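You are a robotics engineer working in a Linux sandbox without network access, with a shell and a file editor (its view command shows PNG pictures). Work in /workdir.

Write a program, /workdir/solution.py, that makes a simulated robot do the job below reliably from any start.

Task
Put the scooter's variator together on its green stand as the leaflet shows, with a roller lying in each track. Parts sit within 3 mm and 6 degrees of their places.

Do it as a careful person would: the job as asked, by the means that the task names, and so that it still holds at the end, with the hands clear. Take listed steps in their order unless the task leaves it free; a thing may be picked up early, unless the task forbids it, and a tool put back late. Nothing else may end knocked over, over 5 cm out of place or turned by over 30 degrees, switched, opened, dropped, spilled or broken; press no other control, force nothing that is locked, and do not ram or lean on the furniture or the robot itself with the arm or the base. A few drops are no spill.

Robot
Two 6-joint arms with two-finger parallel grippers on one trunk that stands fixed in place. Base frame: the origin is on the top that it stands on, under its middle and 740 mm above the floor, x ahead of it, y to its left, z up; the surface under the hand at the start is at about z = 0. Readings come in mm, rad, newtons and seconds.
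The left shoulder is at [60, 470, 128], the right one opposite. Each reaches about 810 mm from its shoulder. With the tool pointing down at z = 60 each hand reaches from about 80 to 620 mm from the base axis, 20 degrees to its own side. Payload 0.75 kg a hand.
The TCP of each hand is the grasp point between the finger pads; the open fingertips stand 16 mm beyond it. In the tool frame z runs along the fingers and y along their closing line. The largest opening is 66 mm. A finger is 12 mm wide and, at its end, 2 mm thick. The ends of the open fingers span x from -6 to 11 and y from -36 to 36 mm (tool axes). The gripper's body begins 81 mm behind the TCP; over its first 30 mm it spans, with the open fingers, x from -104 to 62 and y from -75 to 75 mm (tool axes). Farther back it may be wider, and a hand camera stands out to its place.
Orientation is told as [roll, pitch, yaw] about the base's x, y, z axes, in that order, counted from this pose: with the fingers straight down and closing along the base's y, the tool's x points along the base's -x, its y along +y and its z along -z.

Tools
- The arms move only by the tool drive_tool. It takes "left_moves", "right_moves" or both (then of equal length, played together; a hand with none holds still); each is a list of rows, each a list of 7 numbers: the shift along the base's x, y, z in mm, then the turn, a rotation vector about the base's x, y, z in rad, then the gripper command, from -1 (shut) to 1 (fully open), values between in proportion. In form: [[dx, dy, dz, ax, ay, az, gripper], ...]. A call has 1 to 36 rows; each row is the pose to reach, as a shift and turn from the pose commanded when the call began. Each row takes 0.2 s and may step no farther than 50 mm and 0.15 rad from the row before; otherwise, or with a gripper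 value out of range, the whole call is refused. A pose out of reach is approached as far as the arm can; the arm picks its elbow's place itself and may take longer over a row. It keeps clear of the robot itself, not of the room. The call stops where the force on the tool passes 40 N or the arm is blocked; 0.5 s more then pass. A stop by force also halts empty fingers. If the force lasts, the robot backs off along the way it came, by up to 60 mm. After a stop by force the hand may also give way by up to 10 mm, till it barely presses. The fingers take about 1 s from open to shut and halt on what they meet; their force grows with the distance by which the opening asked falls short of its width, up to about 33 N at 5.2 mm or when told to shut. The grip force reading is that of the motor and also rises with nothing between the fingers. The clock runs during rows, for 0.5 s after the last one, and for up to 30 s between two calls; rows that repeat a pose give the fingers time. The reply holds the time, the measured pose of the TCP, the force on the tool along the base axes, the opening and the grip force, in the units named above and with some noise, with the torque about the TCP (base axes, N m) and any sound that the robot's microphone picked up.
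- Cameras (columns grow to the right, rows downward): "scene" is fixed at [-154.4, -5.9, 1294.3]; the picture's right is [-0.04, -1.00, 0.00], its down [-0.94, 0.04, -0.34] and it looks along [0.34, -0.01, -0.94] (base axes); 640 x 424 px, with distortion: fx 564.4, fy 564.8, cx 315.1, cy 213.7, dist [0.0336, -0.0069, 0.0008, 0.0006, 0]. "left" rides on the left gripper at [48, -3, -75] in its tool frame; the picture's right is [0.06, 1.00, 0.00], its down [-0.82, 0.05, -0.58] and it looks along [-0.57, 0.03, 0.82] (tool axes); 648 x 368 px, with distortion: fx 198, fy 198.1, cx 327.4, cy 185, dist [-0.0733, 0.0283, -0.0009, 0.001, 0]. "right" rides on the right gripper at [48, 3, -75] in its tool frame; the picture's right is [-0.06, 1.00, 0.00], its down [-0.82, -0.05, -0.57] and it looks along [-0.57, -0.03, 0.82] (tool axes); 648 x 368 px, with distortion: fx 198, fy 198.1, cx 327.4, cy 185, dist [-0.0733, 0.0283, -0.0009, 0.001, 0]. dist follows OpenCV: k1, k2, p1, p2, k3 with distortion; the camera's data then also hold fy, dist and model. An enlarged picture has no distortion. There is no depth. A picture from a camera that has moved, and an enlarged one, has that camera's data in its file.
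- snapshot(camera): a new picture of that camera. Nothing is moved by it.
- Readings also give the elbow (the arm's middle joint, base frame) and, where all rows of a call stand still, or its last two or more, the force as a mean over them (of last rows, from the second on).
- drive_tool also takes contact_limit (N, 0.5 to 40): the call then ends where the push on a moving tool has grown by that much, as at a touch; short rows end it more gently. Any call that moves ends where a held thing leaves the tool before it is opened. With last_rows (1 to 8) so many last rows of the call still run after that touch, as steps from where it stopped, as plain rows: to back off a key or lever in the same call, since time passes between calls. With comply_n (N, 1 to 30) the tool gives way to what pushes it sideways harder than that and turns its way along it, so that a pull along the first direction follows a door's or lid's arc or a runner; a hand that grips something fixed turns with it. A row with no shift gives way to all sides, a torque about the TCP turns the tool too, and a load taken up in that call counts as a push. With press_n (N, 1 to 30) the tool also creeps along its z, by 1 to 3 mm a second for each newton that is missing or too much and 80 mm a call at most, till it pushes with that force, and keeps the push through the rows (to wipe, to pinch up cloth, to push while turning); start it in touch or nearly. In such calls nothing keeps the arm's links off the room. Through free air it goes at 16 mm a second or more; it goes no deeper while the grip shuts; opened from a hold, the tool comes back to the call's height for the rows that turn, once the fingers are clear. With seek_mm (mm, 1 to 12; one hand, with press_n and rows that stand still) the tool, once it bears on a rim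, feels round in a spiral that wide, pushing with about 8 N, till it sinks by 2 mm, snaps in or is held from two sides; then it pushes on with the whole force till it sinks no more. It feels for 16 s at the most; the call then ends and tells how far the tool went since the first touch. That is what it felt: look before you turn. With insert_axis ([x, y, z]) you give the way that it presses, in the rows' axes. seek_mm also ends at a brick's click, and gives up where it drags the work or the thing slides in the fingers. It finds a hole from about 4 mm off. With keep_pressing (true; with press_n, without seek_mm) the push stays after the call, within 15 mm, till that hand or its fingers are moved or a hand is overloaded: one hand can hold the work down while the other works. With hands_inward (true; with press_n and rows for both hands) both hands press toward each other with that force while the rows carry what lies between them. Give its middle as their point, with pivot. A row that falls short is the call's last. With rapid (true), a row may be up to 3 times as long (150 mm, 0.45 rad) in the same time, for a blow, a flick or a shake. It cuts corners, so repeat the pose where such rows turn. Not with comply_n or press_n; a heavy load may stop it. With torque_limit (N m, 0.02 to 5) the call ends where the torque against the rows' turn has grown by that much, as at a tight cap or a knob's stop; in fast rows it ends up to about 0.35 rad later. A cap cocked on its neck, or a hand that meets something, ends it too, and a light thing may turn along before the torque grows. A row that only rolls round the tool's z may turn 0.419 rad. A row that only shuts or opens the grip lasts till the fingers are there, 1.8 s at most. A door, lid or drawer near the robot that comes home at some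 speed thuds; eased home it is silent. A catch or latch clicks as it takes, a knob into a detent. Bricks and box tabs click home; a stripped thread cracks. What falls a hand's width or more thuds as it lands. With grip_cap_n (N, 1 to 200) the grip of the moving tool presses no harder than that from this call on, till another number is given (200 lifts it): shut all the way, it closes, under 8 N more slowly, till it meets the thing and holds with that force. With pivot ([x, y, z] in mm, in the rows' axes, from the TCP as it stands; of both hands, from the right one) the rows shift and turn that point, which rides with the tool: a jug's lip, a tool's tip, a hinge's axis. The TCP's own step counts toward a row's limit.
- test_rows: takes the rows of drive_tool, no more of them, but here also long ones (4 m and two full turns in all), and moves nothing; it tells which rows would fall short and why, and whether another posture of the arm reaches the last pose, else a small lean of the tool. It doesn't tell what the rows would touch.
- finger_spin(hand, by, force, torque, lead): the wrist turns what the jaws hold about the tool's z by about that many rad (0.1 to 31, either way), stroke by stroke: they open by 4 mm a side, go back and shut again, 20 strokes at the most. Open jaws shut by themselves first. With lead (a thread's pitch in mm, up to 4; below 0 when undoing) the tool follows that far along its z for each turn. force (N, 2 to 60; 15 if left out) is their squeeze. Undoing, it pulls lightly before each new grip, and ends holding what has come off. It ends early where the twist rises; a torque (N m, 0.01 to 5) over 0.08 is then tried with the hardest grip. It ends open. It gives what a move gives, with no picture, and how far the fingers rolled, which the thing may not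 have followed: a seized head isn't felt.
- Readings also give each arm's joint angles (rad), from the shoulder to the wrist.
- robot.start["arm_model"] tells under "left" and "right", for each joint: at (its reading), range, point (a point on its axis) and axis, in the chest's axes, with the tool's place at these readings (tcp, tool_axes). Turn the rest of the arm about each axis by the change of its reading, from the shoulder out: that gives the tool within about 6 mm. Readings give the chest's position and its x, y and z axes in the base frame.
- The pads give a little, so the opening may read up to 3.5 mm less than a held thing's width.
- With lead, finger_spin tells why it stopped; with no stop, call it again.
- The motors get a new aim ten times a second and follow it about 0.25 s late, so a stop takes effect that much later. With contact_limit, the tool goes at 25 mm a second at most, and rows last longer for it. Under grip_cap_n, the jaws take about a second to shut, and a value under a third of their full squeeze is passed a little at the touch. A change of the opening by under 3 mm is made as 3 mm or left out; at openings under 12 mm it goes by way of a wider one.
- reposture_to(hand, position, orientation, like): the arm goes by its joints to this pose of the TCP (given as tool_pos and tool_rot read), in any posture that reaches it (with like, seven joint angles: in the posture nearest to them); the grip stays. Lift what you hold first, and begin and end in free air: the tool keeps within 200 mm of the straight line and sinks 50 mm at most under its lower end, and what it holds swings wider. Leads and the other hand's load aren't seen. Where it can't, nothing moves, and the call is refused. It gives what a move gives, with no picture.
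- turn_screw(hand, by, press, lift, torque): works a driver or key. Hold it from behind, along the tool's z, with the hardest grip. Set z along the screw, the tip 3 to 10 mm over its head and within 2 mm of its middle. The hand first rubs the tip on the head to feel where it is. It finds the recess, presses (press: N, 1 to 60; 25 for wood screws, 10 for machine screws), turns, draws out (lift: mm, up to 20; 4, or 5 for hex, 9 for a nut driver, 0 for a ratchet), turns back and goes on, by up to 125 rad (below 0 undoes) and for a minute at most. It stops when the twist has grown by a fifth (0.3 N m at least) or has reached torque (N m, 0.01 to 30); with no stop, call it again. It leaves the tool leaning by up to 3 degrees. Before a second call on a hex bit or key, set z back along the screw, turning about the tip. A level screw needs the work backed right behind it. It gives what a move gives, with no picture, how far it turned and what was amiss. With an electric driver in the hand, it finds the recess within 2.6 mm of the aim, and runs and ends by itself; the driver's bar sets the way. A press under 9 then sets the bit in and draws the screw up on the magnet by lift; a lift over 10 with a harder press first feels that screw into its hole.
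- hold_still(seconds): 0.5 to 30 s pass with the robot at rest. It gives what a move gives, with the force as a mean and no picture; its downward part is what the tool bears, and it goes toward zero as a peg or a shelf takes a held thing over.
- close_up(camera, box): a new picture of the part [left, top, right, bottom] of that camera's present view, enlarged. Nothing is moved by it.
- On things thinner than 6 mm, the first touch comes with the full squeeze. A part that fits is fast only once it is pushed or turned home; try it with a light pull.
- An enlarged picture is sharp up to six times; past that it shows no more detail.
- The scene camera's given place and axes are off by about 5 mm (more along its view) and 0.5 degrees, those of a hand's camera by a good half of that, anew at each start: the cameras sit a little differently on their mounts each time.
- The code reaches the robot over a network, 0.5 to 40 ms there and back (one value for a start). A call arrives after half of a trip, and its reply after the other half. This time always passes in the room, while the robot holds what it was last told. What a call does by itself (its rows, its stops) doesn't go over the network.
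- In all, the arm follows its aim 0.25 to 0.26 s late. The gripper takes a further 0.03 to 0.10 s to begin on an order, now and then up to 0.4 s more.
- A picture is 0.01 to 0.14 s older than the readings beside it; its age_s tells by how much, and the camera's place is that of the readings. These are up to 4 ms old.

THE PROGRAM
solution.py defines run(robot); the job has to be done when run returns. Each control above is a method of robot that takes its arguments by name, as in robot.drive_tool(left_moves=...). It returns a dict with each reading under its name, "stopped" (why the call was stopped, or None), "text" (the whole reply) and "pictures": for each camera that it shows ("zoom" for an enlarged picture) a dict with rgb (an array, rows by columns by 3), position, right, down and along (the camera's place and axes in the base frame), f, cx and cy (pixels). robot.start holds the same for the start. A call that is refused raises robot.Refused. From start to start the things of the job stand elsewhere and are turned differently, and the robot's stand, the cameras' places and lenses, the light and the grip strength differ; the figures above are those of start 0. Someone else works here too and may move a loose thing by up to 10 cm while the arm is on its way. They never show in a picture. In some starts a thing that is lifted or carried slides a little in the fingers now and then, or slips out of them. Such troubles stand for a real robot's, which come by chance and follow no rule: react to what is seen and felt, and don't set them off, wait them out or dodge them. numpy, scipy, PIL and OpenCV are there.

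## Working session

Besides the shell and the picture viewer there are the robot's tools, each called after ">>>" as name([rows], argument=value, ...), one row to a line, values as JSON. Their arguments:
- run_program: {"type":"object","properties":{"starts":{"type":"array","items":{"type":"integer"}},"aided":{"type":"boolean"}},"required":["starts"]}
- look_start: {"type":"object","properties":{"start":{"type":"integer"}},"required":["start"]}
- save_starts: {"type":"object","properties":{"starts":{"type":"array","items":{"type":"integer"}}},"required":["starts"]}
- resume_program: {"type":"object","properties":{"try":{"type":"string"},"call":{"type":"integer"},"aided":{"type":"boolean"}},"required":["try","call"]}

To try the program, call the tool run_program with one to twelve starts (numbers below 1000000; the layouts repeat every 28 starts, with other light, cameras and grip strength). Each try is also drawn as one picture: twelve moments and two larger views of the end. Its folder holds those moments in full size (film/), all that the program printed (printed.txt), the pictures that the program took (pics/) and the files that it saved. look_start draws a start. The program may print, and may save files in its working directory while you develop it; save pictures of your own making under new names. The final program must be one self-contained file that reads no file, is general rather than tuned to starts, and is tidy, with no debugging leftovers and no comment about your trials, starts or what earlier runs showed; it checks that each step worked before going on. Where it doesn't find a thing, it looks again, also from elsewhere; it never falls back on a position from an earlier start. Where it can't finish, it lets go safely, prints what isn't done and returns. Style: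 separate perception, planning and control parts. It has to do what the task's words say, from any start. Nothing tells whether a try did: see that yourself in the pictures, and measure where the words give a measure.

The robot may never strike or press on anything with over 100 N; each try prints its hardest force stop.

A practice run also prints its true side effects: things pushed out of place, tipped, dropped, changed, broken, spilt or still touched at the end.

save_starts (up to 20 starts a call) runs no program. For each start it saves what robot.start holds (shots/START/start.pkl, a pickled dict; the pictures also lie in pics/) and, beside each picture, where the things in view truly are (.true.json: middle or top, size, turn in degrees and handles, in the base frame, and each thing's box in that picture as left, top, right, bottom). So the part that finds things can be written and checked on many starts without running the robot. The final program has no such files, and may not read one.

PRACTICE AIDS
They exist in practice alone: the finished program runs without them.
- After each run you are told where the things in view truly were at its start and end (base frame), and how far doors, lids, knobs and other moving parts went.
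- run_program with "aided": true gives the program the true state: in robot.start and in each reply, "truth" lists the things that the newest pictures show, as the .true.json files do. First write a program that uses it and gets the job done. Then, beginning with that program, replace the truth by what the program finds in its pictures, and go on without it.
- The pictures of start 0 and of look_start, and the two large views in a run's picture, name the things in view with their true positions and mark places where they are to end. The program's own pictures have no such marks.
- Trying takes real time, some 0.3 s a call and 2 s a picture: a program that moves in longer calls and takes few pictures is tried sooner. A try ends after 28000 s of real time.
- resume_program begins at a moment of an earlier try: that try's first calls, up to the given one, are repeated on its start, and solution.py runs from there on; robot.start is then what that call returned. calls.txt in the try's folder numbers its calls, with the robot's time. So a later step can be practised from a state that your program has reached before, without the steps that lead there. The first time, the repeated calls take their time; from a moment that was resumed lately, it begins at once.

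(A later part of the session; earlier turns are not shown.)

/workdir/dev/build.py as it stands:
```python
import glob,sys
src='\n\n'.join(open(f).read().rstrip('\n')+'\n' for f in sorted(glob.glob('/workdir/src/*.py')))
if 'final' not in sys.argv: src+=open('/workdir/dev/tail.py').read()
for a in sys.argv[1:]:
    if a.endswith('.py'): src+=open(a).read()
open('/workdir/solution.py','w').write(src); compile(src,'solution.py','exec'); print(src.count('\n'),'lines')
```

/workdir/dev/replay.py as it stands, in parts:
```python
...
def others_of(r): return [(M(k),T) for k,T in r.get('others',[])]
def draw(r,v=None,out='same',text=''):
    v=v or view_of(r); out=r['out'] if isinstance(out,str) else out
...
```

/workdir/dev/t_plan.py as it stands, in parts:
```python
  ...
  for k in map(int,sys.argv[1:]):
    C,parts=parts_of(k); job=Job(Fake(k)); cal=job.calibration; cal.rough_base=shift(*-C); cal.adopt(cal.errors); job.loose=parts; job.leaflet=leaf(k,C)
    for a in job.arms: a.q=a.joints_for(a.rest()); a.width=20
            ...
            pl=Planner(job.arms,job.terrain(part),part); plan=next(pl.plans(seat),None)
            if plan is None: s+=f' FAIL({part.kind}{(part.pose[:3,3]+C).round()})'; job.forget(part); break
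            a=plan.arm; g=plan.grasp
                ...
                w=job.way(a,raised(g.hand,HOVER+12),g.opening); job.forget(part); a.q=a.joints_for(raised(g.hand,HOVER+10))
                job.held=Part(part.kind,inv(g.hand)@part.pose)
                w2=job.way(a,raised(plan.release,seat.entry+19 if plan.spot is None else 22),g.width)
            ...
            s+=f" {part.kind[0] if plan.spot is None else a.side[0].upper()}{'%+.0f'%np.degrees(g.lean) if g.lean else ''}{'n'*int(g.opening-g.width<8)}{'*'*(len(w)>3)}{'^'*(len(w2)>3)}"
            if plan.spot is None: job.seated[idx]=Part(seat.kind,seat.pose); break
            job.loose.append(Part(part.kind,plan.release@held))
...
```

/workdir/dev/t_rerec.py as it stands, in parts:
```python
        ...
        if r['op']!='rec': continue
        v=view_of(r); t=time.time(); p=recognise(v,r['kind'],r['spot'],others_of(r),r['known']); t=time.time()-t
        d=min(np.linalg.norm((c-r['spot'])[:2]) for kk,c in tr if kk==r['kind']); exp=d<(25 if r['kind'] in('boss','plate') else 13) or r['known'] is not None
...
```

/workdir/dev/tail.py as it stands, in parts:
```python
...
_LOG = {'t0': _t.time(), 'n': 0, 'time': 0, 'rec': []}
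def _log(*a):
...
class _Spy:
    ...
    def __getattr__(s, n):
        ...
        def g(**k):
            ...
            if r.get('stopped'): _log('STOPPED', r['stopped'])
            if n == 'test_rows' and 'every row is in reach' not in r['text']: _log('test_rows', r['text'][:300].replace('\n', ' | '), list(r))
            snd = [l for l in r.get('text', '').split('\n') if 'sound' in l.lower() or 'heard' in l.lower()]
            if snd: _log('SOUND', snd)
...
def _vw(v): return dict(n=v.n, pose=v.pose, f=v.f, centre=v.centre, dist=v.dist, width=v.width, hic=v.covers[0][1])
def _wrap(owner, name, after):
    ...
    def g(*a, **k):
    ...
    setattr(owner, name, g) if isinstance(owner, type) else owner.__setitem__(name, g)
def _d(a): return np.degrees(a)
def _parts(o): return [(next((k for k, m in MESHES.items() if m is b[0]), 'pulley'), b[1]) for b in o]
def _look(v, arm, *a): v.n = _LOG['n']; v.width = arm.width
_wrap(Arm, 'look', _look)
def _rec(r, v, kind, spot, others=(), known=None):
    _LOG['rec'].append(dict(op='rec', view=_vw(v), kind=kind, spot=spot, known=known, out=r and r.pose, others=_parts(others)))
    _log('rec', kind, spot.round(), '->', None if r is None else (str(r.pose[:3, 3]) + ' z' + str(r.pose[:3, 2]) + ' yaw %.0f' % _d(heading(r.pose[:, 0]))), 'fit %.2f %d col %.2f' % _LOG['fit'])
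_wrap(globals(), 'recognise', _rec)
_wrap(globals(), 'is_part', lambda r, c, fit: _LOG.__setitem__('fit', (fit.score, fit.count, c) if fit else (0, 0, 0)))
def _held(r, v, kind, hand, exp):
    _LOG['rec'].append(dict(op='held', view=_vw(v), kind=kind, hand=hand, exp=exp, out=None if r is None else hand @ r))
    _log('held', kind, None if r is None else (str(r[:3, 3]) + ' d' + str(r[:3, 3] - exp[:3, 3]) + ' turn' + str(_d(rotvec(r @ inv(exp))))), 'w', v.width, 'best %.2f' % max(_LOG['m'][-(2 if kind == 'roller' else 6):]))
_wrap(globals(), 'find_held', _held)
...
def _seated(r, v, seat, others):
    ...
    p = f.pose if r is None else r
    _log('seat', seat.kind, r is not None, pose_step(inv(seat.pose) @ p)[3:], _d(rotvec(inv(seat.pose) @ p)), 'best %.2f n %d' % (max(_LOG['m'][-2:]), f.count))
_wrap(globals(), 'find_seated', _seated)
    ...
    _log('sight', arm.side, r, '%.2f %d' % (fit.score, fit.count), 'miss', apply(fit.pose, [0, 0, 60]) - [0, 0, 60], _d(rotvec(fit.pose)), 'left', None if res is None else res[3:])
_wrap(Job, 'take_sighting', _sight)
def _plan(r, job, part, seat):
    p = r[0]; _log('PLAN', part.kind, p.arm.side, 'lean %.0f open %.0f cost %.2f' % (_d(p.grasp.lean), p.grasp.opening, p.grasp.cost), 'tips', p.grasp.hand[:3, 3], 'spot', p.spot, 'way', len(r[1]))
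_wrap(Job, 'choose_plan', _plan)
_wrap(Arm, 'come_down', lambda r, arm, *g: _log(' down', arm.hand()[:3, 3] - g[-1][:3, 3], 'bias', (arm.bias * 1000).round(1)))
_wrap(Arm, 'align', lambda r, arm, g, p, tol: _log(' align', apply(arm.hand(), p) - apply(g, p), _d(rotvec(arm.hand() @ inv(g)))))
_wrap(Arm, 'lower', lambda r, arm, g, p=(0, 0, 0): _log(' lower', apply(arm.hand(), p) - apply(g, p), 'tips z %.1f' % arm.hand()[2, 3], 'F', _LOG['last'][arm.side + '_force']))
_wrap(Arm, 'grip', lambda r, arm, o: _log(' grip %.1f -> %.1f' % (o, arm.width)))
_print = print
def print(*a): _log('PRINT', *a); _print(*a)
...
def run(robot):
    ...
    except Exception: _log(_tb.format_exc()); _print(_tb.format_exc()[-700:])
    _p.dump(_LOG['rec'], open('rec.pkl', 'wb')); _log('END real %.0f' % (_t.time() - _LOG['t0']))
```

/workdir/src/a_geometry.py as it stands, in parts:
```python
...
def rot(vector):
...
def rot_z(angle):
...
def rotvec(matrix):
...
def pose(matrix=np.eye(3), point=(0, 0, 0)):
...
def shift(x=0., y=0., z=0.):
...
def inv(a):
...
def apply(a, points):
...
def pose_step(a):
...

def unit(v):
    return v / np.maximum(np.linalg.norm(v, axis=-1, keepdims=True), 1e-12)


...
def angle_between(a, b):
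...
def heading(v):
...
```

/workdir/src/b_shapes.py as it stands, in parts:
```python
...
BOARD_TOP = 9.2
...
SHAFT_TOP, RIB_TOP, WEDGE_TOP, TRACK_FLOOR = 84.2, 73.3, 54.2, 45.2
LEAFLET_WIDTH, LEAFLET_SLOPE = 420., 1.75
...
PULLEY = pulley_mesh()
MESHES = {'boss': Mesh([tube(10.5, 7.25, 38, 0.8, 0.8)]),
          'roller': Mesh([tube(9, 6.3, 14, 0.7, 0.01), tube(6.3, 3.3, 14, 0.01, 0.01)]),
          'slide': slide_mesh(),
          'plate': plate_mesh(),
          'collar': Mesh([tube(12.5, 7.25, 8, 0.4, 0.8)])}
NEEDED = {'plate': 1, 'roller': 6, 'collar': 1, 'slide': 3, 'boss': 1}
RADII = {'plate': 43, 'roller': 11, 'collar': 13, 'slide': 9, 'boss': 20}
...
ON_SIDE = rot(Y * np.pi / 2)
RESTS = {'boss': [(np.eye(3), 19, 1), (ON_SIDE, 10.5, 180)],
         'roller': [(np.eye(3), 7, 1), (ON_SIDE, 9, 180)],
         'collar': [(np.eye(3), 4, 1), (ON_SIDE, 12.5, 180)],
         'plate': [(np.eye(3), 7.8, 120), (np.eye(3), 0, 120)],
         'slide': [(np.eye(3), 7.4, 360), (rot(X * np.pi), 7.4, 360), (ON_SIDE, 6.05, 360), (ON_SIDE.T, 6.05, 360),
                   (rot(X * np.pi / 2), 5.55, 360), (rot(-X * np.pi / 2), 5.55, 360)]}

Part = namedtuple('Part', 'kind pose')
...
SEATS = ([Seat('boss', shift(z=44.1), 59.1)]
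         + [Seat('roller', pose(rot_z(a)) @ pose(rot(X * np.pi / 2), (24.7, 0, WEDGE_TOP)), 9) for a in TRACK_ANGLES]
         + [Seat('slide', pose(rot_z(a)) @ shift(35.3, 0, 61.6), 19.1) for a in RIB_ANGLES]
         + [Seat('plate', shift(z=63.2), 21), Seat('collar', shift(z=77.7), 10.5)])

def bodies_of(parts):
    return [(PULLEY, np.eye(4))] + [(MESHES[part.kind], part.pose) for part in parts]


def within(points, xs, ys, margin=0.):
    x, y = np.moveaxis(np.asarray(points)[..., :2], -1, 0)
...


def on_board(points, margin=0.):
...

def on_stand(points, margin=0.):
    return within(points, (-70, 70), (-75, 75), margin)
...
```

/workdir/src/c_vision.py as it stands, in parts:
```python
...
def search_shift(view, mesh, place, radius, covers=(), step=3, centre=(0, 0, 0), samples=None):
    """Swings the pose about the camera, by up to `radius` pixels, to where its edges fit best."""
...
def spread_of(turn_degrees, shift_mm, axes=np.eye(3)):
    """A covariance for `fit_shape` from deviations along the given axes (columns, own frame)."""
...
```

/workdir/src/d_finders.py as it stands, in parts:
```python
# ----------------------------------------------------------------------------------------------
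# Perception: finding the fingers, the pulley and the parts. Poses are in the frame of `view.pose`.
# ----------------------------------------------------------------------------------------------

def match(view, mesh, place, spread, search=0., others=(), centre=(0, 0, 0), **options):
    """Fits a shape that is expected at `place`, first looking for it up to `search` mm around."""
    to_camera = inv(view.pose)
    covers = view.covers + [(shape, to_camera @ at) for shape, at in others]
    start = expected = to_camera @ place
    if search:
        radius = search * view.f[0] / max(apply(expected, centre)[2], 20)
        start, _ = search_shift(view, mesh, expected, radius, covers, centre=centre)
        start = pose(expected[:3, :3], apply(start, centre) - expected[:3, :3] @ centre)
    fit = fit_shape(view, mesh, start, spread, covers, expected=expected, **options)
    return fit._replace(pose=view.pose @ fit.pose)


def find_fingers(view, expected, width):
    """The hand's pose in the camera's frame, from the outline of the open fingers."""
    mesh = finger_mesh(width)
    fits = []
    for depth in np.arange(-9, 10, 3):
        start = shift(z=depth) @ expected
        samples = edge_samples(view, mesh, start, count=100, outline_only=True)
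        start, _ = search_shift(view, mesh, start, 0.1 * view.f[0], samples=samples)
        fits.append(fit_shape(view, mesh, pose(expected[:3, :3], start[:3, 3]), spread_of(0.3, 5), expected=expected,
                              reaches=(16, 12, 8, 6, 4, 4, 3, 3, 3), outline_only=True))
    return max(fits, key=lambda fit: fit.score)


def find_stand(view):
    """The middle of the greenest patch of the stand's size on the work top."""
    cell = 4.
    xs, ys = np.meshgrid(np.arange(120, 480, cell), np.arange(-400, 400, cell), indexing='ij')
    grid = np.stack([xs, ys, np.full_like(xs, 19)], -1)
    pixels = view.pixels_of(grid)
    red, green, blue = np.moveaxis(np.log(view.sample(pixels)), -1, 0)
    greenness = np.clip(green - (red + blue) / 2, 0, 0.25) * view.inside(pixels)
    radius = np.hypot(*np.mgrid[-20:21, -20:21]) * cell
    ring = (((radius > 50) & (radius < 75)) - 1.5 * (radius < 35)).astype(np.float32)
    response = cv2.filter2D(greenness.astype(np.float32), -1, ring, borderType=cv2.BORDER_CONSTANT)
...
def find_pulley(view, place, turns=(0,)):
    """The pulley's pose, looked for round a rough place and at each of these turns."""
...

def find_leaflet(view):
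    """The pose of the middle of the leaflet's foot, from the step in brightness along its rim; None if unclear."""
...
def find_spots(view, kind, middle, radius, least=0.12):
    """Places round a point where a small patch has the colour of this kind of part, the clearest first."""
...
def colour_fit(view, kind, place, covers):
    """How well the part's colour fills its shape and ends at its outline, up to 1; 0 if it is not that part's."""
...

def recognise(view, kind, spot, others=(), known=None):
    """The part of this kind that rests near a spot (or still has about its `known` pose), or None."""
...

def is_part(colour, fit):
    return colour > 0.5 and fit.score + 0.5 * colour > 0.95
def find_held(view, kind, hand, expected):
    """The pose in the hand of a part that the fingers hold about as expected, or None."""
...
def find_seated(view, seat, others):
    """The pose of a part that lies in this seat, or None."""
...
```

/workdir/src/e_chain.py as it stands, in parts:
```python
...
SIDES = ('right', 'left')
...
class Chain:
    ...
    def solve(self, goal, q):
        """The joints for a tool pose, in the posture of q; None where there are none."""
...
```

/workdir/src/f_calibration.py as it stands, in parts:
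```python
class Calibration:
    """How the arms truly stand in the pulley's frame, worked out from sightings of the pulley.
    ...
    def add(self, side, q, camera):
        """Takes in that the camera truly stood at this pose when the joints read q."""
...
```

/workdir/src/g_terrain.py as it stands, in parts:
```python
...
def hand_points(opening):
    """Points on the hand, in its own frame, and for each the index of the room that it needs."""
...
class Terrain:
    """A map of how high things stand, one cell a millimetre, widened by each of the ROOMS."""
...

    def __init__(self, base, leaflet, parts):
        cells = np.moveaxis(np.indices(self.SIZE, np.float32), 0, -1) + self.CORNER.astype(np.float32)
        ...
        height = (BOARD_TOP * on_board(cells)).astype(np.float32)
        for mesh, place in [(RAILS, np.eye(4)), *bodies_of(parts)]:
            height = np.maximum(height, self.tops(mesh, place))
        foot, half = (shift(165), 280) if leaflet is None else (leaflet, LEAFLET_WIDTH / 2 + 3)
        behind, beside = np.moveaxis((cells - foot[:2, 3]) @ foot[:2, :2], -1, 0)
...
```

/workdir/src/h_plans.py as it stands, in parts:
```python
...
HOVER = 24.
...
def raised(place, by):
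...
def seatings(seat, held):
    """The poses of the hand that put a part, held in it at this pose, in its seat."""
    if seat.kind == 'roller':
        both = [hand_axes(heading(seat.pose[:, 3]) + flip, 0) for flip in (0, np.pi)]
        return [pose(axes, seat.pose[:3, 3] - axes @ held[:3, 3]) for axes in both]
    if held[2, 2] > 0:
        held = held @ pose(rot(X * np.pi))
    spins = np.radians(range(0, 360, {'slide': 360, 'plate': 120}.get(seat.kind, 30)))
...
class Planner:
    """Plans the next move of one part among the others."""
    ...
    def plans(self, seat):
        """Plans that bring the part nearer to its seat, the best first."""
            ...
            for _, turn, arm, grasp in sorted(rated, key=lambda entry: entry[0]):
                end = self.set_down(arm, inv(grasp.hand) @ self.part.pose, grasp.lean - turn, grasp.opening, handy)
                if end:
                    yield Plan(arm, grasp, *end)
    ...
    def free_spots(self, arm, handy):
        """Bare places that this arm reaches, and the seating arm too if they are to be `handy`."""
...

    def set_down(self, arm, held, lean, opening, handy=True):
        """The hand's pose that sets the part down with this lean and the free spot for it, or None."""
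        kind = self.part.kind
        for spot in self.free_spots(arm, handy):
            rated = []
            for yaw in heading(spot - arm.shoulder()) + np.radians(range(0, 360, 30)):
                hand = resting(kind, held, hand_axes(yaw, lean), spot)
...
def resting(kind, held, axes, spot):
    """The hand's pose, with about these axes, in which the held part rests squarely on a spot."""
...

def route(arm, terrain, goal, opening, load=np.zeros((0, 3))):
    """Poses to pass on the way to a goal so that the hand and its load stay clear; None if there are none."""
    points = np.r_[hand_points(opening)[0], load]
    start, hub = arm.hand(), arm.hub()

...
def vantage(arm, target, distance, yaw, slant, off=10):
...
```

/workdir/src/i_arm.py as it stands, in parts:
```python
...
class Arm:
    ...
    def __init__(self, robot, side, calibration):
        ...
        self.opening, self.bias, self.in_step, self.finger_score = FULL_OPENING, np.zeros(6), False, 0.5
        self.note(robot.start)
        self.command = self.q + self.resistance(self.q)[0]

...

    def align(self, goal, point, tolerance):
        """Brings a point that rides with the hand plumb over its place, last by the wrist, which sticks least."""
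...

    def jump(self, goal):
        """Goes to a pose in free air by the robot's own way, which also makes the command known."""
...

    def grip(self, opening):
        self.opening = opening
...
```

View /tmp/a.png

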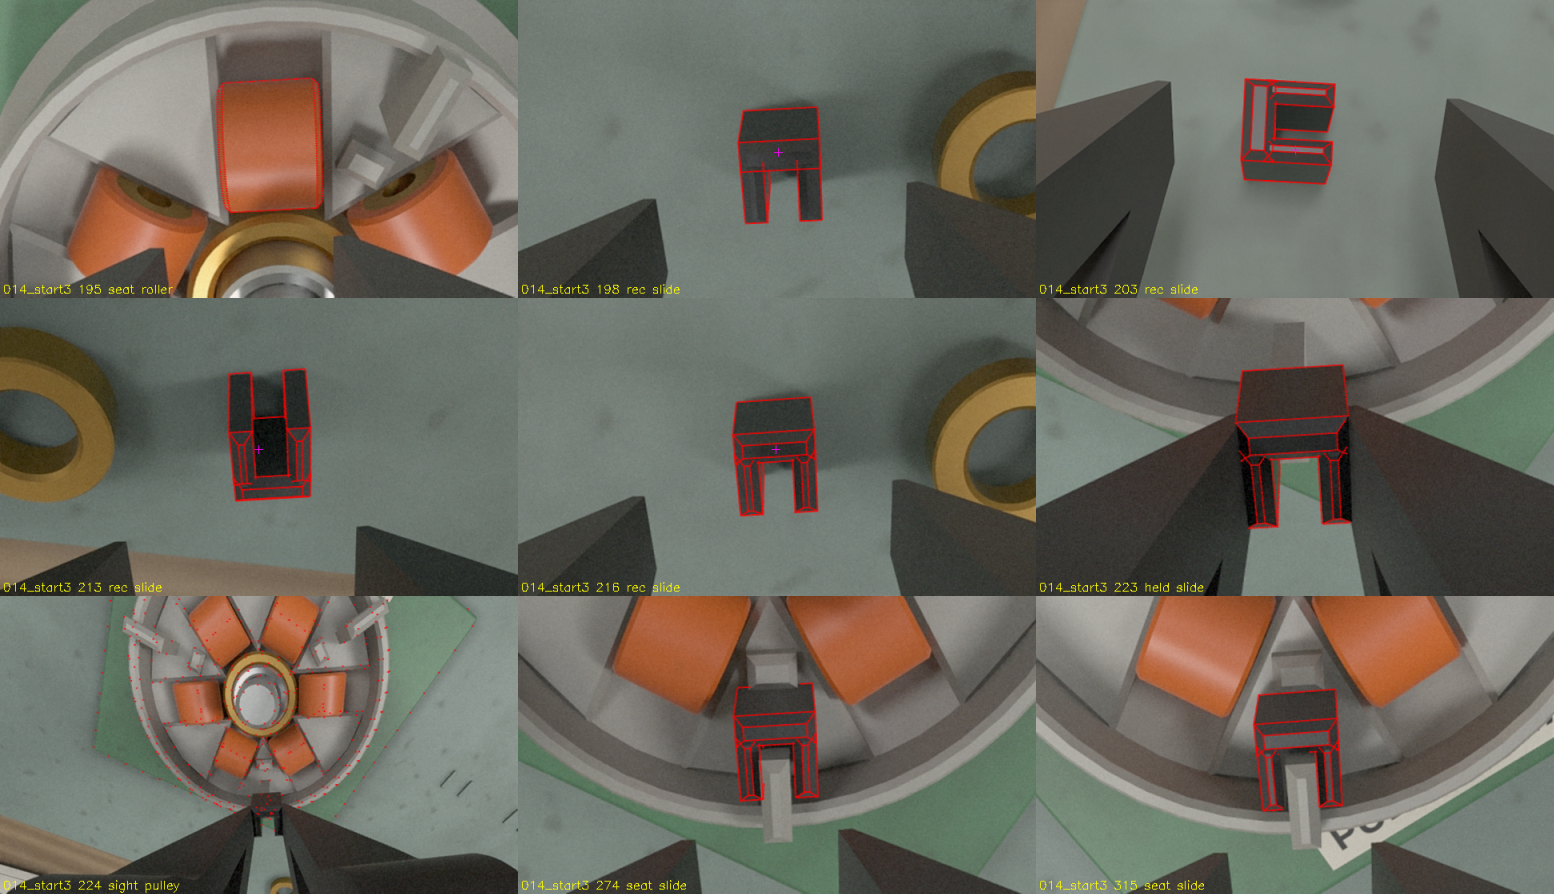

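```bash
cd /workdir && python - <<'E'
def sub(p,a,b):
    s=open(p).read(); assert s.count(a)==1,(p,a[:60],s.count(a)); open(p,'w').write(s.replace(a,b))
def cut(p,a,b,new):
    s=open(p).read(); i=s.index(a); j=len(s) if b is None else s.index(b,i); open(p,'w').write(s[:i]+new+s[j:])
p='src/b_shapes.py'
sub(p,"""         'slide': [(np.eye(3), 7.4, 360), (rot(X * np.pi), 7.4, 360), (ON_SIDE, 6.05, 360), (ON_SIDE.T, 6.05, 360),
                   (rot(X * np.pi / 2), 5.55, 360), (rot(-X * np.pi / 2), 5.55, 360)]}
""","""         'slide': [(np.eye(3), 7.4, 360), (ON_SIDE, 6.05, 180), (ON_SIDE.T, 6.05, 180), (rot(X * np.pi / 2), 5.55, 360)]}
UPSIDE_DOWN = pose(rot(X * np.pi))
""")
cut(p,"def bodies_of(parts):","def within(","")
cut(p,"def on_stand(",None,'''class Scene:
    """What is known to be where. All poses are in the frame that the pulley had when it was first seen."""

    def __init__(self):
        self.pulley, self.leaflet, self.loose, self.seated = np.eye(4), None, [], set()

    def seat(self, index):
        return SEATS[index]._replace(pose=self.pulley @ SEATS[index].pose)

    def parts(self):
        return self.loose + [Part(*self.seat(index)[:2]) for index in self.seated]

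    def bodies(self, without=None):
        return [(PULLEY, self.pulley)] + [(MESHES[part.kind], part.pose) for part in self.parts() if part is not without]

    def missing(self):
        return [kind for kind, count in NEEDED.items() if sum(part.kind == kind for part in self.parts()) < count]

    def forget(self, part):
        self.loose = [other for other in self.loose if other is not part]

    def on_stand(self, point, margin=0.):
        return within(apply(inv(self.pulley), point), (-70, 70), (-75, 75), margin)

    def on_leaflet(self, point):
        foot = shift(205) if self.leaflet is None else self.leaflet
        return within(apply(inv(foot), point), (-4, 400), (-LEAFLET_WIDTH / 2, LEAFLET_WIDTH / 2))

    def floors_near(self, point, margin):
        """The heights of the surfaces that lie within `margin` of a point."""
        radius = np.linalg.norm((point - self.pulley[:3, 3])[:2])
        surfaces = {0.: not on_board(point, -margin),
                    BOARD_TOP: on_board(point, margin) and not self.on_stand(point, -margin),
                    19.1: self.on_stand(point, margin) and radius > 50 - margin,
                    TRACK_FLOOR: radius < 30 + margin, WEDGE_TOP: radius < 45 + margin}
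        return [height for height, there in surfaces.items() if there]
''')
p='src/d_finders.py'
cut(p,"def recognise(","def is_part(",'''def recognise(view, kind, spot, scene, known=None):
    """The part of this kind that rests near a spot (or still has about its `known` pose), or None."""
    mesh, others, to_camera, eye = MESHES[kind], scene.bodies(), inv(view.pose), view.pose[:3, 3]
    covers = view.covers + [(shape, to_camera @ at) for shape, at in others]
    scale = view.f[0] / np.linalg.norm(spot - eye)
    radius = {'roller': 9, 'slide': 9, 'collar': 14}.get(kind, 22) * scale
    reaches = [max(round(mm * scale), 3) for mm in (2.5, 2, 1.5, 1.2, 0.9, 0.6, 0.4, 0, 0)]

    def at_height(point, height):
        return eye + (point - eye) * (height - eye[2]) / (point[2] - eye[2])

    def located(place):
        found, quality = search_shift(view, mesh, to_camera @ place, radius, covers, max(round(scale), 3))
        return quality, pose(place[:3, :3], at_height((view.pose @ found)[:3, 3], place[2, 3]))

    def refined(place, tilt=1., sink=0.6):
        spread = spread_of([tilt, tilt, 15], [8, 8, sink], place[:3, :3].T)
        return match(view, mesh, place, spread, others=others, reaches=reaches)

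    def bevel_evidence(fit):
        expected_up = Z if known is None else known[:3, 2]
        return (fit.score - 0.4) * fit.count * (1 + 0.1 * fit.pose[:3, 2] @ (Z + expected_up))
    guesses = []
    for (matrix, lift, span), floor in product(RESTS[kind], scene.floors_near(spot, 25)):
        for yaw in np.radians(np.arange(0, span, {'slide': 20, 'roller': 15}.get(kind, 10))):
            quality, place = located(pose(rot_z(yaw) @ matrix, at_height(spot, floor + lift)))
            if floor in scene.floors_near(place[:3, 3], 7):
                guesses.append((quality, place))
    guesses = sorted(guesses, key=lambda guess: -guess[0])[:20 if kind == 'slide' else 8]
    fits = [refined(place) for _, place in guesses + ([] if known is None else [located(known)])]
    rated = []
    for fit in sorted(fits, key=lambda fit: (0.35 - fit.score) * np.sqrt(fit.count))[:4]:
        if kind == 'slide':
            fit = max(fit, refined(fit.pose @ UPSIDE_DOWN), key=bevel_evidence)
        leaning = refined(fit.pose, 8, 2) if fit.score > 0.3 else fit
        fit = leaning if leaning.score > fit.score + 0.06 else fit
        colour = colour_fit(view, kind, fit.pose, covers) if fit.score > 0.45 else 0
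        rated.append(((fit.score - 0.35) * np.sqrt(fit.count) * colour, colour, fit))
    _, colour, fit = max(rated, key=lambda entry: entry[0], default=(0, 0, None))
    return Part(kind, fit.pose) if is_part(colour, fit) else None


''')
p='src/g_terrain.py'
sub(p,"def __init__(self, base, leaflet, parts):","def __init__(self, base, scene, without=None):")
sub(p,"*bodies_of(parts)]","*scene.bodies(without)]")
sub(p,"foot, half = (shift(165), 280) if leaflet is None else (leaflet, LEAFLET_WIDTH / 2 + 3)","foot, half = (shift(165), 280) if scene.leaflet is None else (scene.leaflet, LEAFLET_WIDTH / 2 + 3)")
p='src/h_plans.py'
sub(p,"heading(seat.pose[:, 3]) + flip","heading(seat.pose[:, 0]) + flip")
sub(p,"held = held @ pose(rot(X * np.pi))","held = held @ UPSIDE_DOWN")
sub(p,"""                end = self.set_down(arm, inv(grasp.hand) @ self.part.pose, grasp.lean - turn, grasp.opening, handy)
""","""                spots = [spot for spot in self.free_spots(arm, handy)
                         if turning or np.linalg.norm(spot - self.part.pose[:3, 3]) > 50]
                end = self.set_down(arm, inv(grasp.hand) @ self.part.pose, grasp.lean - turn, grasp.opening, spots)
""")
sub(p,"def set_down(self, arm, held, lean, opening, handy=True):","def set_down(self, arm, held, lean, opening, spots):")
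sub(p,"        for spot in self.free_spots(arm, handy):\n            rated = []\n            for yaw","        for spot in spots:\n            rated = []\n            for yaw")
p='src/i_arm.py'
cut(p,"    def align(","    def jump(",'''    def miss(self, goal, point, q=None):
        """How far a point that rides with the hand is from plumb over its place, and the turn lacking (mm at 30 mm)."""
        hand = self.hand(q)
        return np.r_[(apply(goal, point) - apply(hand, point))[:2], 30 * rotvec(goal @ inv(hand))[2]]

    def wrist_step(self, point, change):
        """The change of the wrist's joints, which stick least, that makes up for such a miss."""
        slopes = np.array([-self.miss(self.hand(), point, self.q + 1e-4 * e) / 1e-4 for e in np.eye(6)[3:]])
        return np.r_[0, 0, 0, np.linalg.solve(slopes @ slopes.T + 20 * np.eye(3), slopes @ change)]

    def trim(self, goal, point):
        q = self.q + self.wrist_step(point, self.miss(goal, point))
        (load, friction), way = self.resistance(q), np.sign(q - self.q)
        self.send([q + load - way * (friction + 0.012)] * 2 + [q + load + way * friction] * 4 + [q + load])
        self.bias[3:] += 0.5 * np.clip(q - self.q, -0.004, 0.004)[3:]

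    def align(self, goal, point, tolerance):
        """Brings a point that rides with the hand plumb over its place."""
        for _ in range(4):
            tilt, miss = angle_between(self.hand()[:3, 2], goal[:3, 2]), self.miss(goal, point)
            if np.linalg.norm(miss[:2]) > 2.5 or tilt > 0.025:
                self.come_down(goal)
            elif np.linalg.norm(miss) > tolerance:
                self.trim(goal, point)

    def height_over(self, goal, point):
        return (apply(self.hand(), point) - apply(goal, point))[2]

    def lower(self, goal, point=(0, 0, 0)):
        """Takes a point that rides with the hand slowly to its place, without turning; tells how high it stayed."""
        self.go(shift(*(apply(goal, point) - apply(self.hand(), point))) @ self.hand(), slow=100)
        return self.height_over(goal, point)

    def wiggle(self, goal, point):
        """Sways and twists the pressing hand a little, so that a part slides off the edge that it stands on."""
        aim, miss = self.command, self.miss(goal, point)
        sways = [[2.5 * np.cos(angle), 2.5 * np.sin(angle), np.sin(angle / 2)] for angle in np.arange(16) * np.pi / 4]
        self.send([aim + self.wrist_step(point, 0.5 * miss + sway) for sway in sways] + [aim] * 2)
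        return self.height_over(goal, point)

    def lift(self, by):
        """Raises the hand by this much, or as nearly as the arm reaches."""
        goals = (raised(self.hand(), share * by) for share in (1, 0.7, 0.4))
        goal = next((goal for goal in goals if self.joints_for(goal) is not None), None)
        if goal is not None:
            self.go(goal)

''')
open('src/j_job.py','w').write('''# ----------------------------------------------------------------------------------------------
# Control: getting about and looking
# ----------------------------------------------------------------------------------------------

# Looks at the pulley: distance, yaw, slant.
SIGHTS = {'right': ((220, 70, 30), (200, 150, 10), (200, -60, 10)), 'left': ((330, -70, 40), (360, -92, 52))}
# Looks over the work top: arm, target in the robot's frame, distance, yaw, slant.
OUTLOOKS = ([(0, (280, y, 0), 340, 90, slant) for y, slant in ((-30, 15), (-200, 5), (-370, 0))]
            + [(1, (280, y, 0), 340, -90, slant) for y, slant in ((130, 5), (290, 0))])
FURTHER_OUTLOOKS = [(int(y > 0), (x, y, 0), 280, yaw, slant) for y in (-320, -180, -40, 100, 240, 380)
                    for x, yaw, slant in ((430, 0, 25), (130, -110 * np.sign(y), 20))]


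class Scout:
    """Moves the arms clear of all things, and keeps the scene up to date with what their cameras show."""

    def __init__(self, robot):
        self.robot, self.calibration, self.scene = robot, Calibration(robot.start), Scene()
        self.arms = [Arm(robot, side, self.calibration) for side in SIDES]
        self.busy, self.letdowns = None, []

    def terrain(self, without=None):
        return Terrain(self.calibration.base, self.scene, without)

    def way(self, arm, goal, opening=0.):
        way = route(arm, self.terrain(), goal, max(opening, arm.width))
        if way is None:
            raise Trouble(f'there is no free way for the {arm.side} hand')
        return way

    def use(self, arm):
        """Gets the other arm out of the way."""
        other = self.busy
        if other not in (None, arm) and np.linalg.norm((other.hand() - other.rest())[:3, 3]) > 30:
            other.go(*self.way(other, other.rest(), other.opening))
        self.busy = arm

    def travel(self, arm, goal):
        """Takes the open hand to a pose in free air; tells whether it got there."""
        if arm.joints_for(goal) is None:
            return False
        self.use(arm)
        try:
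            way = self.way(arm, goal, FULL_OPENING if arm.hand()[2, 3] > 95 else 0)
            if not arm.accepts(*way):
                return False
            arm.go(*way)
            if arm.opening < FULL_OPENING:
                arm.grip(FULL_OPENING)
        except Trouble:
            arm.back_off()
            return False
        return True

    def get_bearings(self):
        """Finds the pulley and the fingers, and from those how the arms truly stand; then the parts."""
        right, left = self.arms
        left.jump(left.rest())
        for target in ([300, -130, 0], [260, -20, 0], [340, -230, 0], [280, 80, 0]):
            right.jump(vantage(right, target, 360, 0, 5))
            overview, joints = right.look(), right.q
            stand = find_stand(overview)
            view = right.look(stand + 40 * Z, 100)
            if self.take_sighting(right, view, find_pulley(view, pose(point=stand), np.radians(np.arange(0, 360, 10)))):
                break
        else:
            raise Trouble('the pulley was not found')
        for arm in self.arms:
            for sight in SIGHTS[arm.side]:
                if self.travel(arm, vantage(arm, 50 * Z, *sight)):
                    view = arm.look(45 * Z, 70)
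                    self.take_sighting(arm, view, find_pulley(view, np.eye(4)))
                    arm.measure_fingers()
            if arm is right:
                overview.pose = right.camera(joints)
                self.scene.leaflet = find_leaflet(overview)
            self.survey([outlook for outlook in OUTLOOKS if self.arms[outlook[0]] is arm])

    def take_sighting(self, arm, view, fit):
        if is_pulley(fit):
            self.calibration.add(arm.side, arm.q, inv(fit.pose) @ view.pose)
        return is_pulley(fit)

    def follow_pulley(self, arm):
        """Notes where the pulley, which may have been shifted, stands now as seen from the hand."""
        pulley, middle = self.scene.pulley, 60 * Z
        view = arm.look(apply(pulley, middle), 55)
        others = self.scene.bodies()[1:] + [(MESHES[part.kind], arm.hand() @ part.pose) for part in arm.load()]
        fit = match(view, PULLEY, pulley, spread_of(1, 2), 0, others, middle)
        if fit.score < 0.65:
            wider = match(view, PULLEY, pulley, spread_of([1, 1, 5], 8), 15, others, middle,
                          reaches=(14, 10, 8, 6, 5, 4, 3, 3, 3))
            fit = max(fit, wider, key=lambda fit: fit.score)
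        if not is_pulley(fit):
            self.pulley_lost = True
            raise Trouble('the pulley is not where it was')
        self.scene.pulley = levelled(fit.pose, middle)

    def doubts(self, point):
        """How often a part was expected here in vain or gave trouble."""
        return sum(np.linalg.norm((point - other)[:2]) < 15 for other in self.letdowns)

    def is_news(self, point):
        """Whether a part could lie here that is not known yet."""
        x, y, _ = apply(inv(self.calibration.base), point)
        known = any(np.linalg.norm((point - part.pose[:3, 3])[:2]) < RADII[part.kind] + 6 for part in self.scene.parts())
        return (x > -20 and abs(y) < 480 and np.hypot(x, y) > 50 and not known and self.doubts(point) < 4
                and not self.scene.on_leaflet(point) and not (self.scene.on_stand(point) and not self.letdowns))

    def scan(self, arm, target, radius):
        """Takes a closer look at each spot that may be a missing part."""
        scene = self.scene
        if scene.leaflet is None:
            scene.leaflet = find_leaflet(arm.look())
        wide = arm.look(target, radius)
        for kind in NEEDED:
            spots = [spot for spot in find_spots(wide, kind, target, 280) if self.is_news(spot)]
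            for spot in spots[:NEEDED[kind] + 3]:
                kinds = [k for k in dict.fromkeys((kind, 'boss')) if k in scene.missing()]
                if kinds and self.is_news(spot):
                    view = arm.look(spot, RADII[kind] + 30)
                    part = next(filter(None, (recognise(view, k, spot, scene) for k in kinds)), None)
                    if part and self.is_news(part.pose[:3, 3]):
                        scene.loose.append(part)

    def survey(self, outlooks):
        """Looks for missing parts from one outlook after the other until none is missing."""
        for index, target, distance, yaw, slant in outlooks:
            arm, target = self.arms[index], apply(self.calibration.base, target)
            if self.scene.missing() and self.travel(arm, vantage(arm, target, distance, yaw, slant, 7)):
                self.scan(arm, target, 0.46 * distance)

    def search(self):
        """Looks for what is missing, first round the place where something last went wrong."""
        outlooks = OUTLOOKS + FURTHER_OUTLOOKS
        if self.letdowns:
            target = apply(inv(self.calibration.base), self.letdowns[-1]) * [1, 1, 0]
            index = int(target[1] > 0)
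            yaw = np.degrees(heading(target - self.arms[index].chain.points[1]))
            outlooks = [(index, target, 290, yaw + turn, 20) for turn in (0, 60)] + outlooks
        self.survey(outlooks)

    def check_seat(self, arm, index):
        """Looks whether a seat is properly filled, and notes it."""
        seat = self.scene.seat(index)
        self.scene.seated.discard(index)
        view = arm.look(seat.pose[:3, 3], RADII[seat.kind] + 10)
        if find_seated(view, seat, self.scene.bodies()) is not None:
            self.scene.seated.add(index)
        return index in self.scene.seated


# ----------------------------------------------------------------------------------------------
# Control: the job, step by step
# ----------------------------------------------------------------------------------------------

# In the pulley the fingertips stay above this height and open by this much, clear of its bush, stops and ribs.
RELEASES = {'boss': (55.7, 4), 'roller': (59.3, 2.4), 'slide': (59.3, 3.5), 'plate': (66, 5), 'collar': (74, 5)}


class Job(Scout):
    def choose_plan(self, part, seat):
        """The best plan that the robot accepts, and the way to its start."""
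        planner = Planner(self.arms, self.terrain(part), part)
        for _, plan in zip(range(25), planner.plans(seat)):
            self.use(plan.arm)
            way = route(plan.arm, self.terrain(), raised(plan.grasp.hand, HOVER + 12), plan.grasp.opening + 8)
            if way and plan.arm.accepts(*way, plan.grasp.hand):
                return plan, way
        self.scene.forget(part)
        self.letdowns.append(part.pose[:3, 3])
        raise Trouble(f'there is no way to take a {part.kind}')

    def reach_for(self, part, seat):
        """Brings a hand over a part and looks at it from there; gives the part as seen and the plan for it."""
        looker = None
        for _ in range(6):
            plan, way = self.choose_plan(part, seat)
            arm, hover, middle = plan.arm, raised(plan.grasp.hand, HOVER), part.pose[:3, 3]
            offset = pose_step(inv(arm.hand()) @ hover)
            if arm is looker and np.linalg.norm(offset[:3]) < 0.3 and np.linalg.norm(offset[3:]) < 12:
                return part, plan
            arm.opening = plan.grasp.opening + 8
            arm.come_down(*way[:-1], hover)
            self.scene.forget(part)
            seen = recognise(arm.look(middle, RADII[part.kind] + 12), part.kind, middle, self.scene, part.pose)
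            if seen is None:
                self.letdowns.append(middle)
                raise Trouble(f'a {part.kind} is not where it was')
            part, looker = seen, arm
            self.scene.loose.append(part)
        raise Trouble(f'a {part.kind} looks different each time')

    def pick(self, arm, part, grasp):
        arm.opening, tips = grasp.opening, np.zeros(3)
        arm.align(raised(grasp.hand, HOVER), tips, 1.)
        if arm.lower(grasp.hand) > 3.5:
            raise Trouble(f'the fingers do not get round a {part.kind}')
        if np.linalg.norm(arm.miss(grasp.hand, tips)[:2]) > 1.5:
            arm.trim(grasp.hand, tips)
        arm.grip(0)
        if not -4.5 < arm.width - grasp.width < 2.5:
            arm.grip(grasp.opening)
            raise Trouble(f'the fingers missed a {part.kind}')
        self.scene.forget(part)
        arm.held, arm.grasp = Part(part.kind, inv(grasp.hand) @ part.pose), grasp
        arm.lift(HOVER + 10)

    def carry(self, arm, hover):
        arm.come_down(*self.way(arm, raised(hover, 12))[:-1], hover)

    def put_down(self, arm, release, spot):
        self.carry(arm, raised(release, 10))
        arm.look_at_held()
        arm.lower(raised(resting(*arm.held, arm.hand()[:3, :3], spot), -0.5))
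        self.scene.loose.append(arm.let_go(7))
        arm.lift(HOVER + 15)

    def insert(self, arm, release, index):
        kind, _, entry = SEATS[index]
        lowest_tips, spare = RELEASES[kind]
        hover = raised(release, entry + 7)
        self.carry(arm, hover)
        for _ in range(4):
            arm.look_at_held()
            self.follow_pulley(arm)
            release = min(seatings(self.scene.seat(index), arm.held.pose),
                          key=lambda hand: np.linalg.norm(rotvec(inv(hand) @ hover)))
            nose = arm.held.pose[:3, 3] + 19 * Z * (kind == 'boss')
            arm.align(raised(release, entry + 4), nose, 0.45)
            end = max(lowest_tips - release[2, 3], -0.5)
            stages = [raised(release, height) for height in ([entry - 6, end] if entry - 9 > end else [end])]
            if all(arm.lower(stage, nose) < 1.8 or arm.wiggle(stage, nose) < 1.8 for stage in stages):
                break
            arm.go(hover, slow=100)
        else:
            raise Trouble(f'the {kind} does not go in')
        arm.let_go(spare)
        arm.go(raised(arm.hand(), 16), raised(arm.hand(), 40))
        self.follow_pulley(arm)
        if not self.check_seat(arm, index):
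            self.letdowns.append(self.scene.seat(index).pose[:3, 3])
            raise Trouble(f'the {kind} is not seen in its seat')

    def recover(self):
        """Gets the busy hand empty and into free air."""
        arm = self.busy
        if arm.held and arm.width < 5:
            self.letdowns.append(arm.hand()[:3, 3])
            arm.held = None
        arm.back_off()
        if arm.held:
            planner = Planner(self.arms, self.terrain(), Part(arm.held.kind, arm.hand() @ arm.held.pose))
            spots = planner.free_spots(arm, True) + planner.free_spots(arm, False)
            end = planner.set_down(arm, arm.held.pose, arm.grasp.lean, arm.grasp.opening, spots)
            if end is None:
                raise Trouble(f'there is no place to set the {arm.held.kind} down')
            self.carry(arm, raised(end[0], 10))
            arm.lower(end[0])
            self.scene.loose.append(arm.let_go(7))
            arm.lift(HOVER + 15)

    def advance(self, index):
        """Seats a part, or else turns one or brings it nearer."""
        seat = self.scene.seat(index)
        self.search()
        candidates = [part for part in self.scene.loose if part.kind == seat.kind]
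        if not candidates:
            raise Trouble(f'no {seat.kind} was found')
        part = min(candidates, key=lambda part: 100 * self.doubts(part.pose[:3, 3])
                   + np.linalg.norm((part.pose[:3, 3] - self.arms[0].shoulder())[:2]))
        part, plan = self.reach_for(part, seat)
        self.pick(plan.arm, part, plan.grasp)
        if plan.spot is None:
            self.insert(plan.arm, plan.release, index)
        else:
            self.put_down(plan.arm, plan.release, plan.spot)

    def fill(self, index):
        setbacks = 0
        for _ in range(14):
            try:
                self.advance(index)
            except Trouble as trouble:
                print('Setback:', trouble)
                setbacks += 1
                self.recover()
            if index in self.scene.seated or setbacks > 4:
                break
        if index not in self.scene.seated:
            raise Trouble(f'a {SEATS[index].kind} could not be seated')


def run(robot):
    job = Job(robot)
    try:
        job.get_bearings()
        for index in range(len(SEATS)):
            job.fill(index)
    except Trouble as trouble:
        print('Not done:', trouble)
    job.use(None)
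''')
p='src/i_arm.py'
sub(p,"        self.note(robot.start)\n","        self.held = self.grasp = None\n        self.note(robot.start)\n")
sub(p,"    def grip(self, opening):",'''    def back_off(self):
        """Gets the hand up into free air and the command known again."""
        if self.hand()[2, 3] < 125:
            self.lift(35)
        if not self.in_step:
            self.jump(self.hand())

    def load(self):
        return [self.held] if self.held else []

    def let_go(self, spare):
        """Opens the fingers by this much; gives the part where it is left."""
        part, self.held = Part(self.held.kind, self.hand() @ self.held.pose), None
        self.grip(self.grasp.width + spare)
        return part

    def grip(self, opening):''')
open(p,'a').write('''
    def measure_fingers(self):
        if self.finger_score < 0.9:
            fit = find_fingers(self.look(self.hand()[:3, 3], 33), self.hand_in_camera, self.width)
            if fit.score > self.finger_score:
                self.hand_in_camera, self.finger_score = fit.pose, fit.score

    def look_at_held(self):
        kind, place = self.held
        view = self.look(apply(self.hand(), place[:3, 3]), RADII[kind] + 6)
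        place = find_held(view, kind, self.hand(), place) if self.width > 5 else None
        if place is None:
            raise Trouble(f'a {kind} is not in the hand as it should be')
        self.held = Part(kind, place)
''')
p='src/h_plans.py'
sub(p,"def route(arm, terrain, goal, opening, load=np.zeros((0, 3))):","def route(arm, terrain, goal, opening):")
sub(p,"    points = np.r_[hand_points(opening)[0], load]\n","    points = np.vstack([hand_points(opening)[0]] + [apply(part.pose, MESHES[part.kind].vertices[::3]) for part in arm.load()])\n")
p='src/d_finders.py'
sub(p,"def find_leaflet(view):","def is_pulley(fit):\n    return fit.score > 0.45 and fit.count > 120\n\n\ndef find_leaflet(view):")
p='src/a_geometry.py'
sub(p,"def unit(v):",'''def levelled(a, point):
    """The upright pose that keeps this pose's heading and the place of one of its points."""
    matrix = rot_z(heading(a[:, 0]))
    return pose(matrix, apply(a, point) - matrix @ point)


def unit(v):''')
# dev tools
p='dev/tail.py'
cut(p,"def _rec(","_wrap(globals(), 'recognise'",'''def _rec(r, v, kind, spot, scene, known=None):
    _LOG['rec'].append(dict(op='rec', view=_vw(v), kind=kind, spot=spot, known=known, out=r and r.pose, others=_parts(scene.bodies())))
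    _log('rec' if known is None else 'hov', kind, _f(spot, 0), '->', None if r is None else (_f(r.pose[:3, 3]) + ' z' + _f(r.pose[:3, 2]) + ' yaw %.0f' % _d(heading(r.pose[:, 0]))), 'fit %.2f %d col %.2f' % _LOG['fit'])
''')
sub(p,"def _d(a):","def _f(v, n=1): return '(' + ','.join('%.*f' % (n, x) for x in v) + ')'\ndef _d(a):")
sub(p,"(str(r[:3, 3]) + ' d' + str(r[:3, 3] - exp[:3, 3]) + ' turn' + str(_d(rotvec(r @ inv(exp)))))","('d' + _f(r[:3, 3] - exp[:3, 3]) + ' turn' + _f(_d(rotvec(r @ inv(exp)))))")
sub(p,"pose_step(inv(seat.pose) @ p)[3:], _d(rotvec(inv(seat.pose) @ p))","_f(pose_step(inv(seat.pose) @ p)[3:]), _f(_d(rotvec(inv(seat.pose) @ p)))")
sub(p,"_wrap(Job, 'take_sighting', _sight)","""_wrap(Scout, 'take_sighting', _sight)
def _fp(r, job, arm):
    f = _LOG['mf']; _LOG['rec'].append(dict(op='sight', view=_vw(_LOG['view']), kind='pulley', out=f.pose))
    _log(' pulley', _f(job.scene.pulley[:3, 3]), '%.1f' % _d(heading(job.scene.pulley[:, 0])), '%.2f %d' % (f.score, f.count))
_wrap(Scout, 'follow_pulley', _fp)""")
sub(p,"v.width = arm.width","v.width = arm.width; _LOG['view'] = v")
sub(p,"'tips', p.grasp.hand[:3, 3], 'spot', p.spot,","'tips', _f(p.grasp.hand[:3, 3], 0), 'spot', p.spot is not None and _f(p.spot, 0),")
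cut(p,"_wrap(Arm, 'come_down'","_wrap(Arm, 'grip'","""_wrap(Arm, 'come_down', lambda r, arm, *g: _log(' down', _f(arm.hand()[:3, 3] - g[-1][:3, 3]), 'bias', _f(arm.bias * 1000, 0)))
_wrap(Arm, 'align', lambda r, arm, g, p, tol: _log(' align', _f(apply(arm.hand(), p) - apply(g, p)), _f(_d(rotvec(arm.hand() @ inv(g))))))
_wrap(Arm, 'lower', lambda r, arm, g, p=(0, 0, 0): _log(' lower', _f(apply(arm.hand(), p) - apply(g, p)), 'z %.1f' % arm.hand()[2, 3], 'F', _f(_LOG['last'][arm.side + '_force'], 0)))
_wrap(Arm, 'wiggle', lambda r, arm, g, p: _log(' WIGGLE', _f(apply(arm.hand(), p) - apply(g, p)), 'z %.1f' % arm.hand()[2, 3], 'F', _f(_LOG['last'][arm.side + '_force'], 0)))
_wrap(Arm, 'send', lambda r, arm, c: _LOG.setdefault('sends', []).append((_LOG['n'], arm.side, np.array(c), arm.q, arm.bias.copy())))
""")
sub(p,"_log('test_rows', r['text'][:300].replace('\\n', ' | '), list(r))","_log('test_rows', r['text'].split('(')[-1][:90].replace('\\n', ' | '))")
sub(p,"_p.dump(_LOG['rec'], open('rec.pkl', 'wb'));","_p.dump(_LOG['rec'], open('rec.pkl', 'wb')); _p.dump(_LOG.get('sends'), open('sends.pkl', 'wb'));")
p='dev/replay.py'
sub(p,"def draw(","""def scene_of(r):
    s=Scene(); o=r.get('others',[]); s.loose=[Part(k,T) for k,T in o if k!='pulley']; s.pulley=next((T for k,T in o if k=='pulley'),np.eye(4)); return s
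def draw(""")
sub('dev/t_rerec.py',"r['spot'],others_of(r),","r['spot'],scene_of(r),")
p='dev/t_plan.py'
s=open(p).read().replace('job.loose','job.scene.loose').replace('job.leaflet','job.scene.leaflet').replace('job.forget','job.scene.forget').replace('job.held','a.held').replace("job.seated[idx]=Part(seat.kind,seat.pose)","job.scene.seated.add(idx)"); open(p,'w').write(s)
E
export OMP_NUM_THREADS=1; python dev/t_rerec.py 014_start3 | grep slide | awk '{print $2,$4,$5,$6,$7,$8,$9,$10,$11,$12,$13,$14,$18,$19,$20,$21}' | head -30; python dev/t_plan.py 18 4; python dev/build.py
```

```text
25 exp 1 got 1 sc 0.82 n 294 col 0.92 t 16.17]   
26 exp 1 got 1 sc 0.82 n 266 col 0.85 t 278.7 16.25]  
28 exp 1 got 1 sc 0.75 n 166 col 0.96 t 16.24]   
198 H exp 1 got 1 sc 0.72 n 682 col 0.97 111.58 16.35]  
203 H exp 1 got 1 sc 0.81 n 752 col 0.84 110.16 17.92]  
213 H exp 1 got 1 sc 0.71 n 730 col 0.90 111.75 16.1 ] 
216 H exp 1 got 1 sc 0.70 n 714 col 0.98 111.64 16.31]  
257 H exp 1 got 1 sc 0.72 n 682 col 0.98 1.94 -126.66 16.79] 
277 H exp 1 got 1 sc 0.75 n 644 col 0.89 36.54 279.37 15.7 ]
280 H exp 1 got 1 sc 0.77 n 559 col 0.73 37.35 279.13 15.79] 
283 H exp 1 got 1 sc 0.77 n 642 col 0.92 36.59 279.24 15.57] 
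297 H exp 1 got 1 sc 0.71 n 680 col 0.98 3.39 -125.29 16.39] 
319 H exp 1 got 1 sc 0.75 n 757 col 0.88 264.12 16.88]  
335 H exp 1 got 1 sc 0.84 n 748 col 0.80 160.69 7.45]  
353 H exp 1 got 1 sc 0.86 n 755 col 0.82 162.49 7.72]  
373 H exp 1 got 1 sc 0.85 n 751 col 0.80 161.42 7.68]  
391 H exp 1 got 1 sc 0.83 n 720 col 0.75 160.85 7.62]  
411 H exp 1 got 1 sc 0.84 n 723 col 0.81 163.33 7.43]  
431 H exp 1 got 1 sc 0.85 n 742 col 0.85 162.38 7.3 ] 
450 H exp 1 got 1 sc 0.85 n 719 col 0.81 162.04 7.35]  
470 H exp 1 got 1 sc 0.82 n 742 col 0.77 162.12 7.55]  
488 H exp 1 got 1 sc 0.81 n 722 col 0.85 162.14 7.53]  
507 H exp 1 got 1 sc 0.85 n 716 col 0.83 159.69 7.73]  
526 H exp 1 got 1 sc 0.83 n 752 col 0.83 162.63 7.42]  
544 H exp 1 got 1 sc 0.81 n 723 col 0.81 162.61 7.5 ] 
564 H exp 1 got 1 sc 0.85 n 743 col 0.86 158.4 7.47]  
18: b r r r r r-10 L-20 r R+20 R R+45 s L s R+20 s p c | 14s
4: b r r r r r-40n r+30 s L s L s p c | 9s
1747 lines
```

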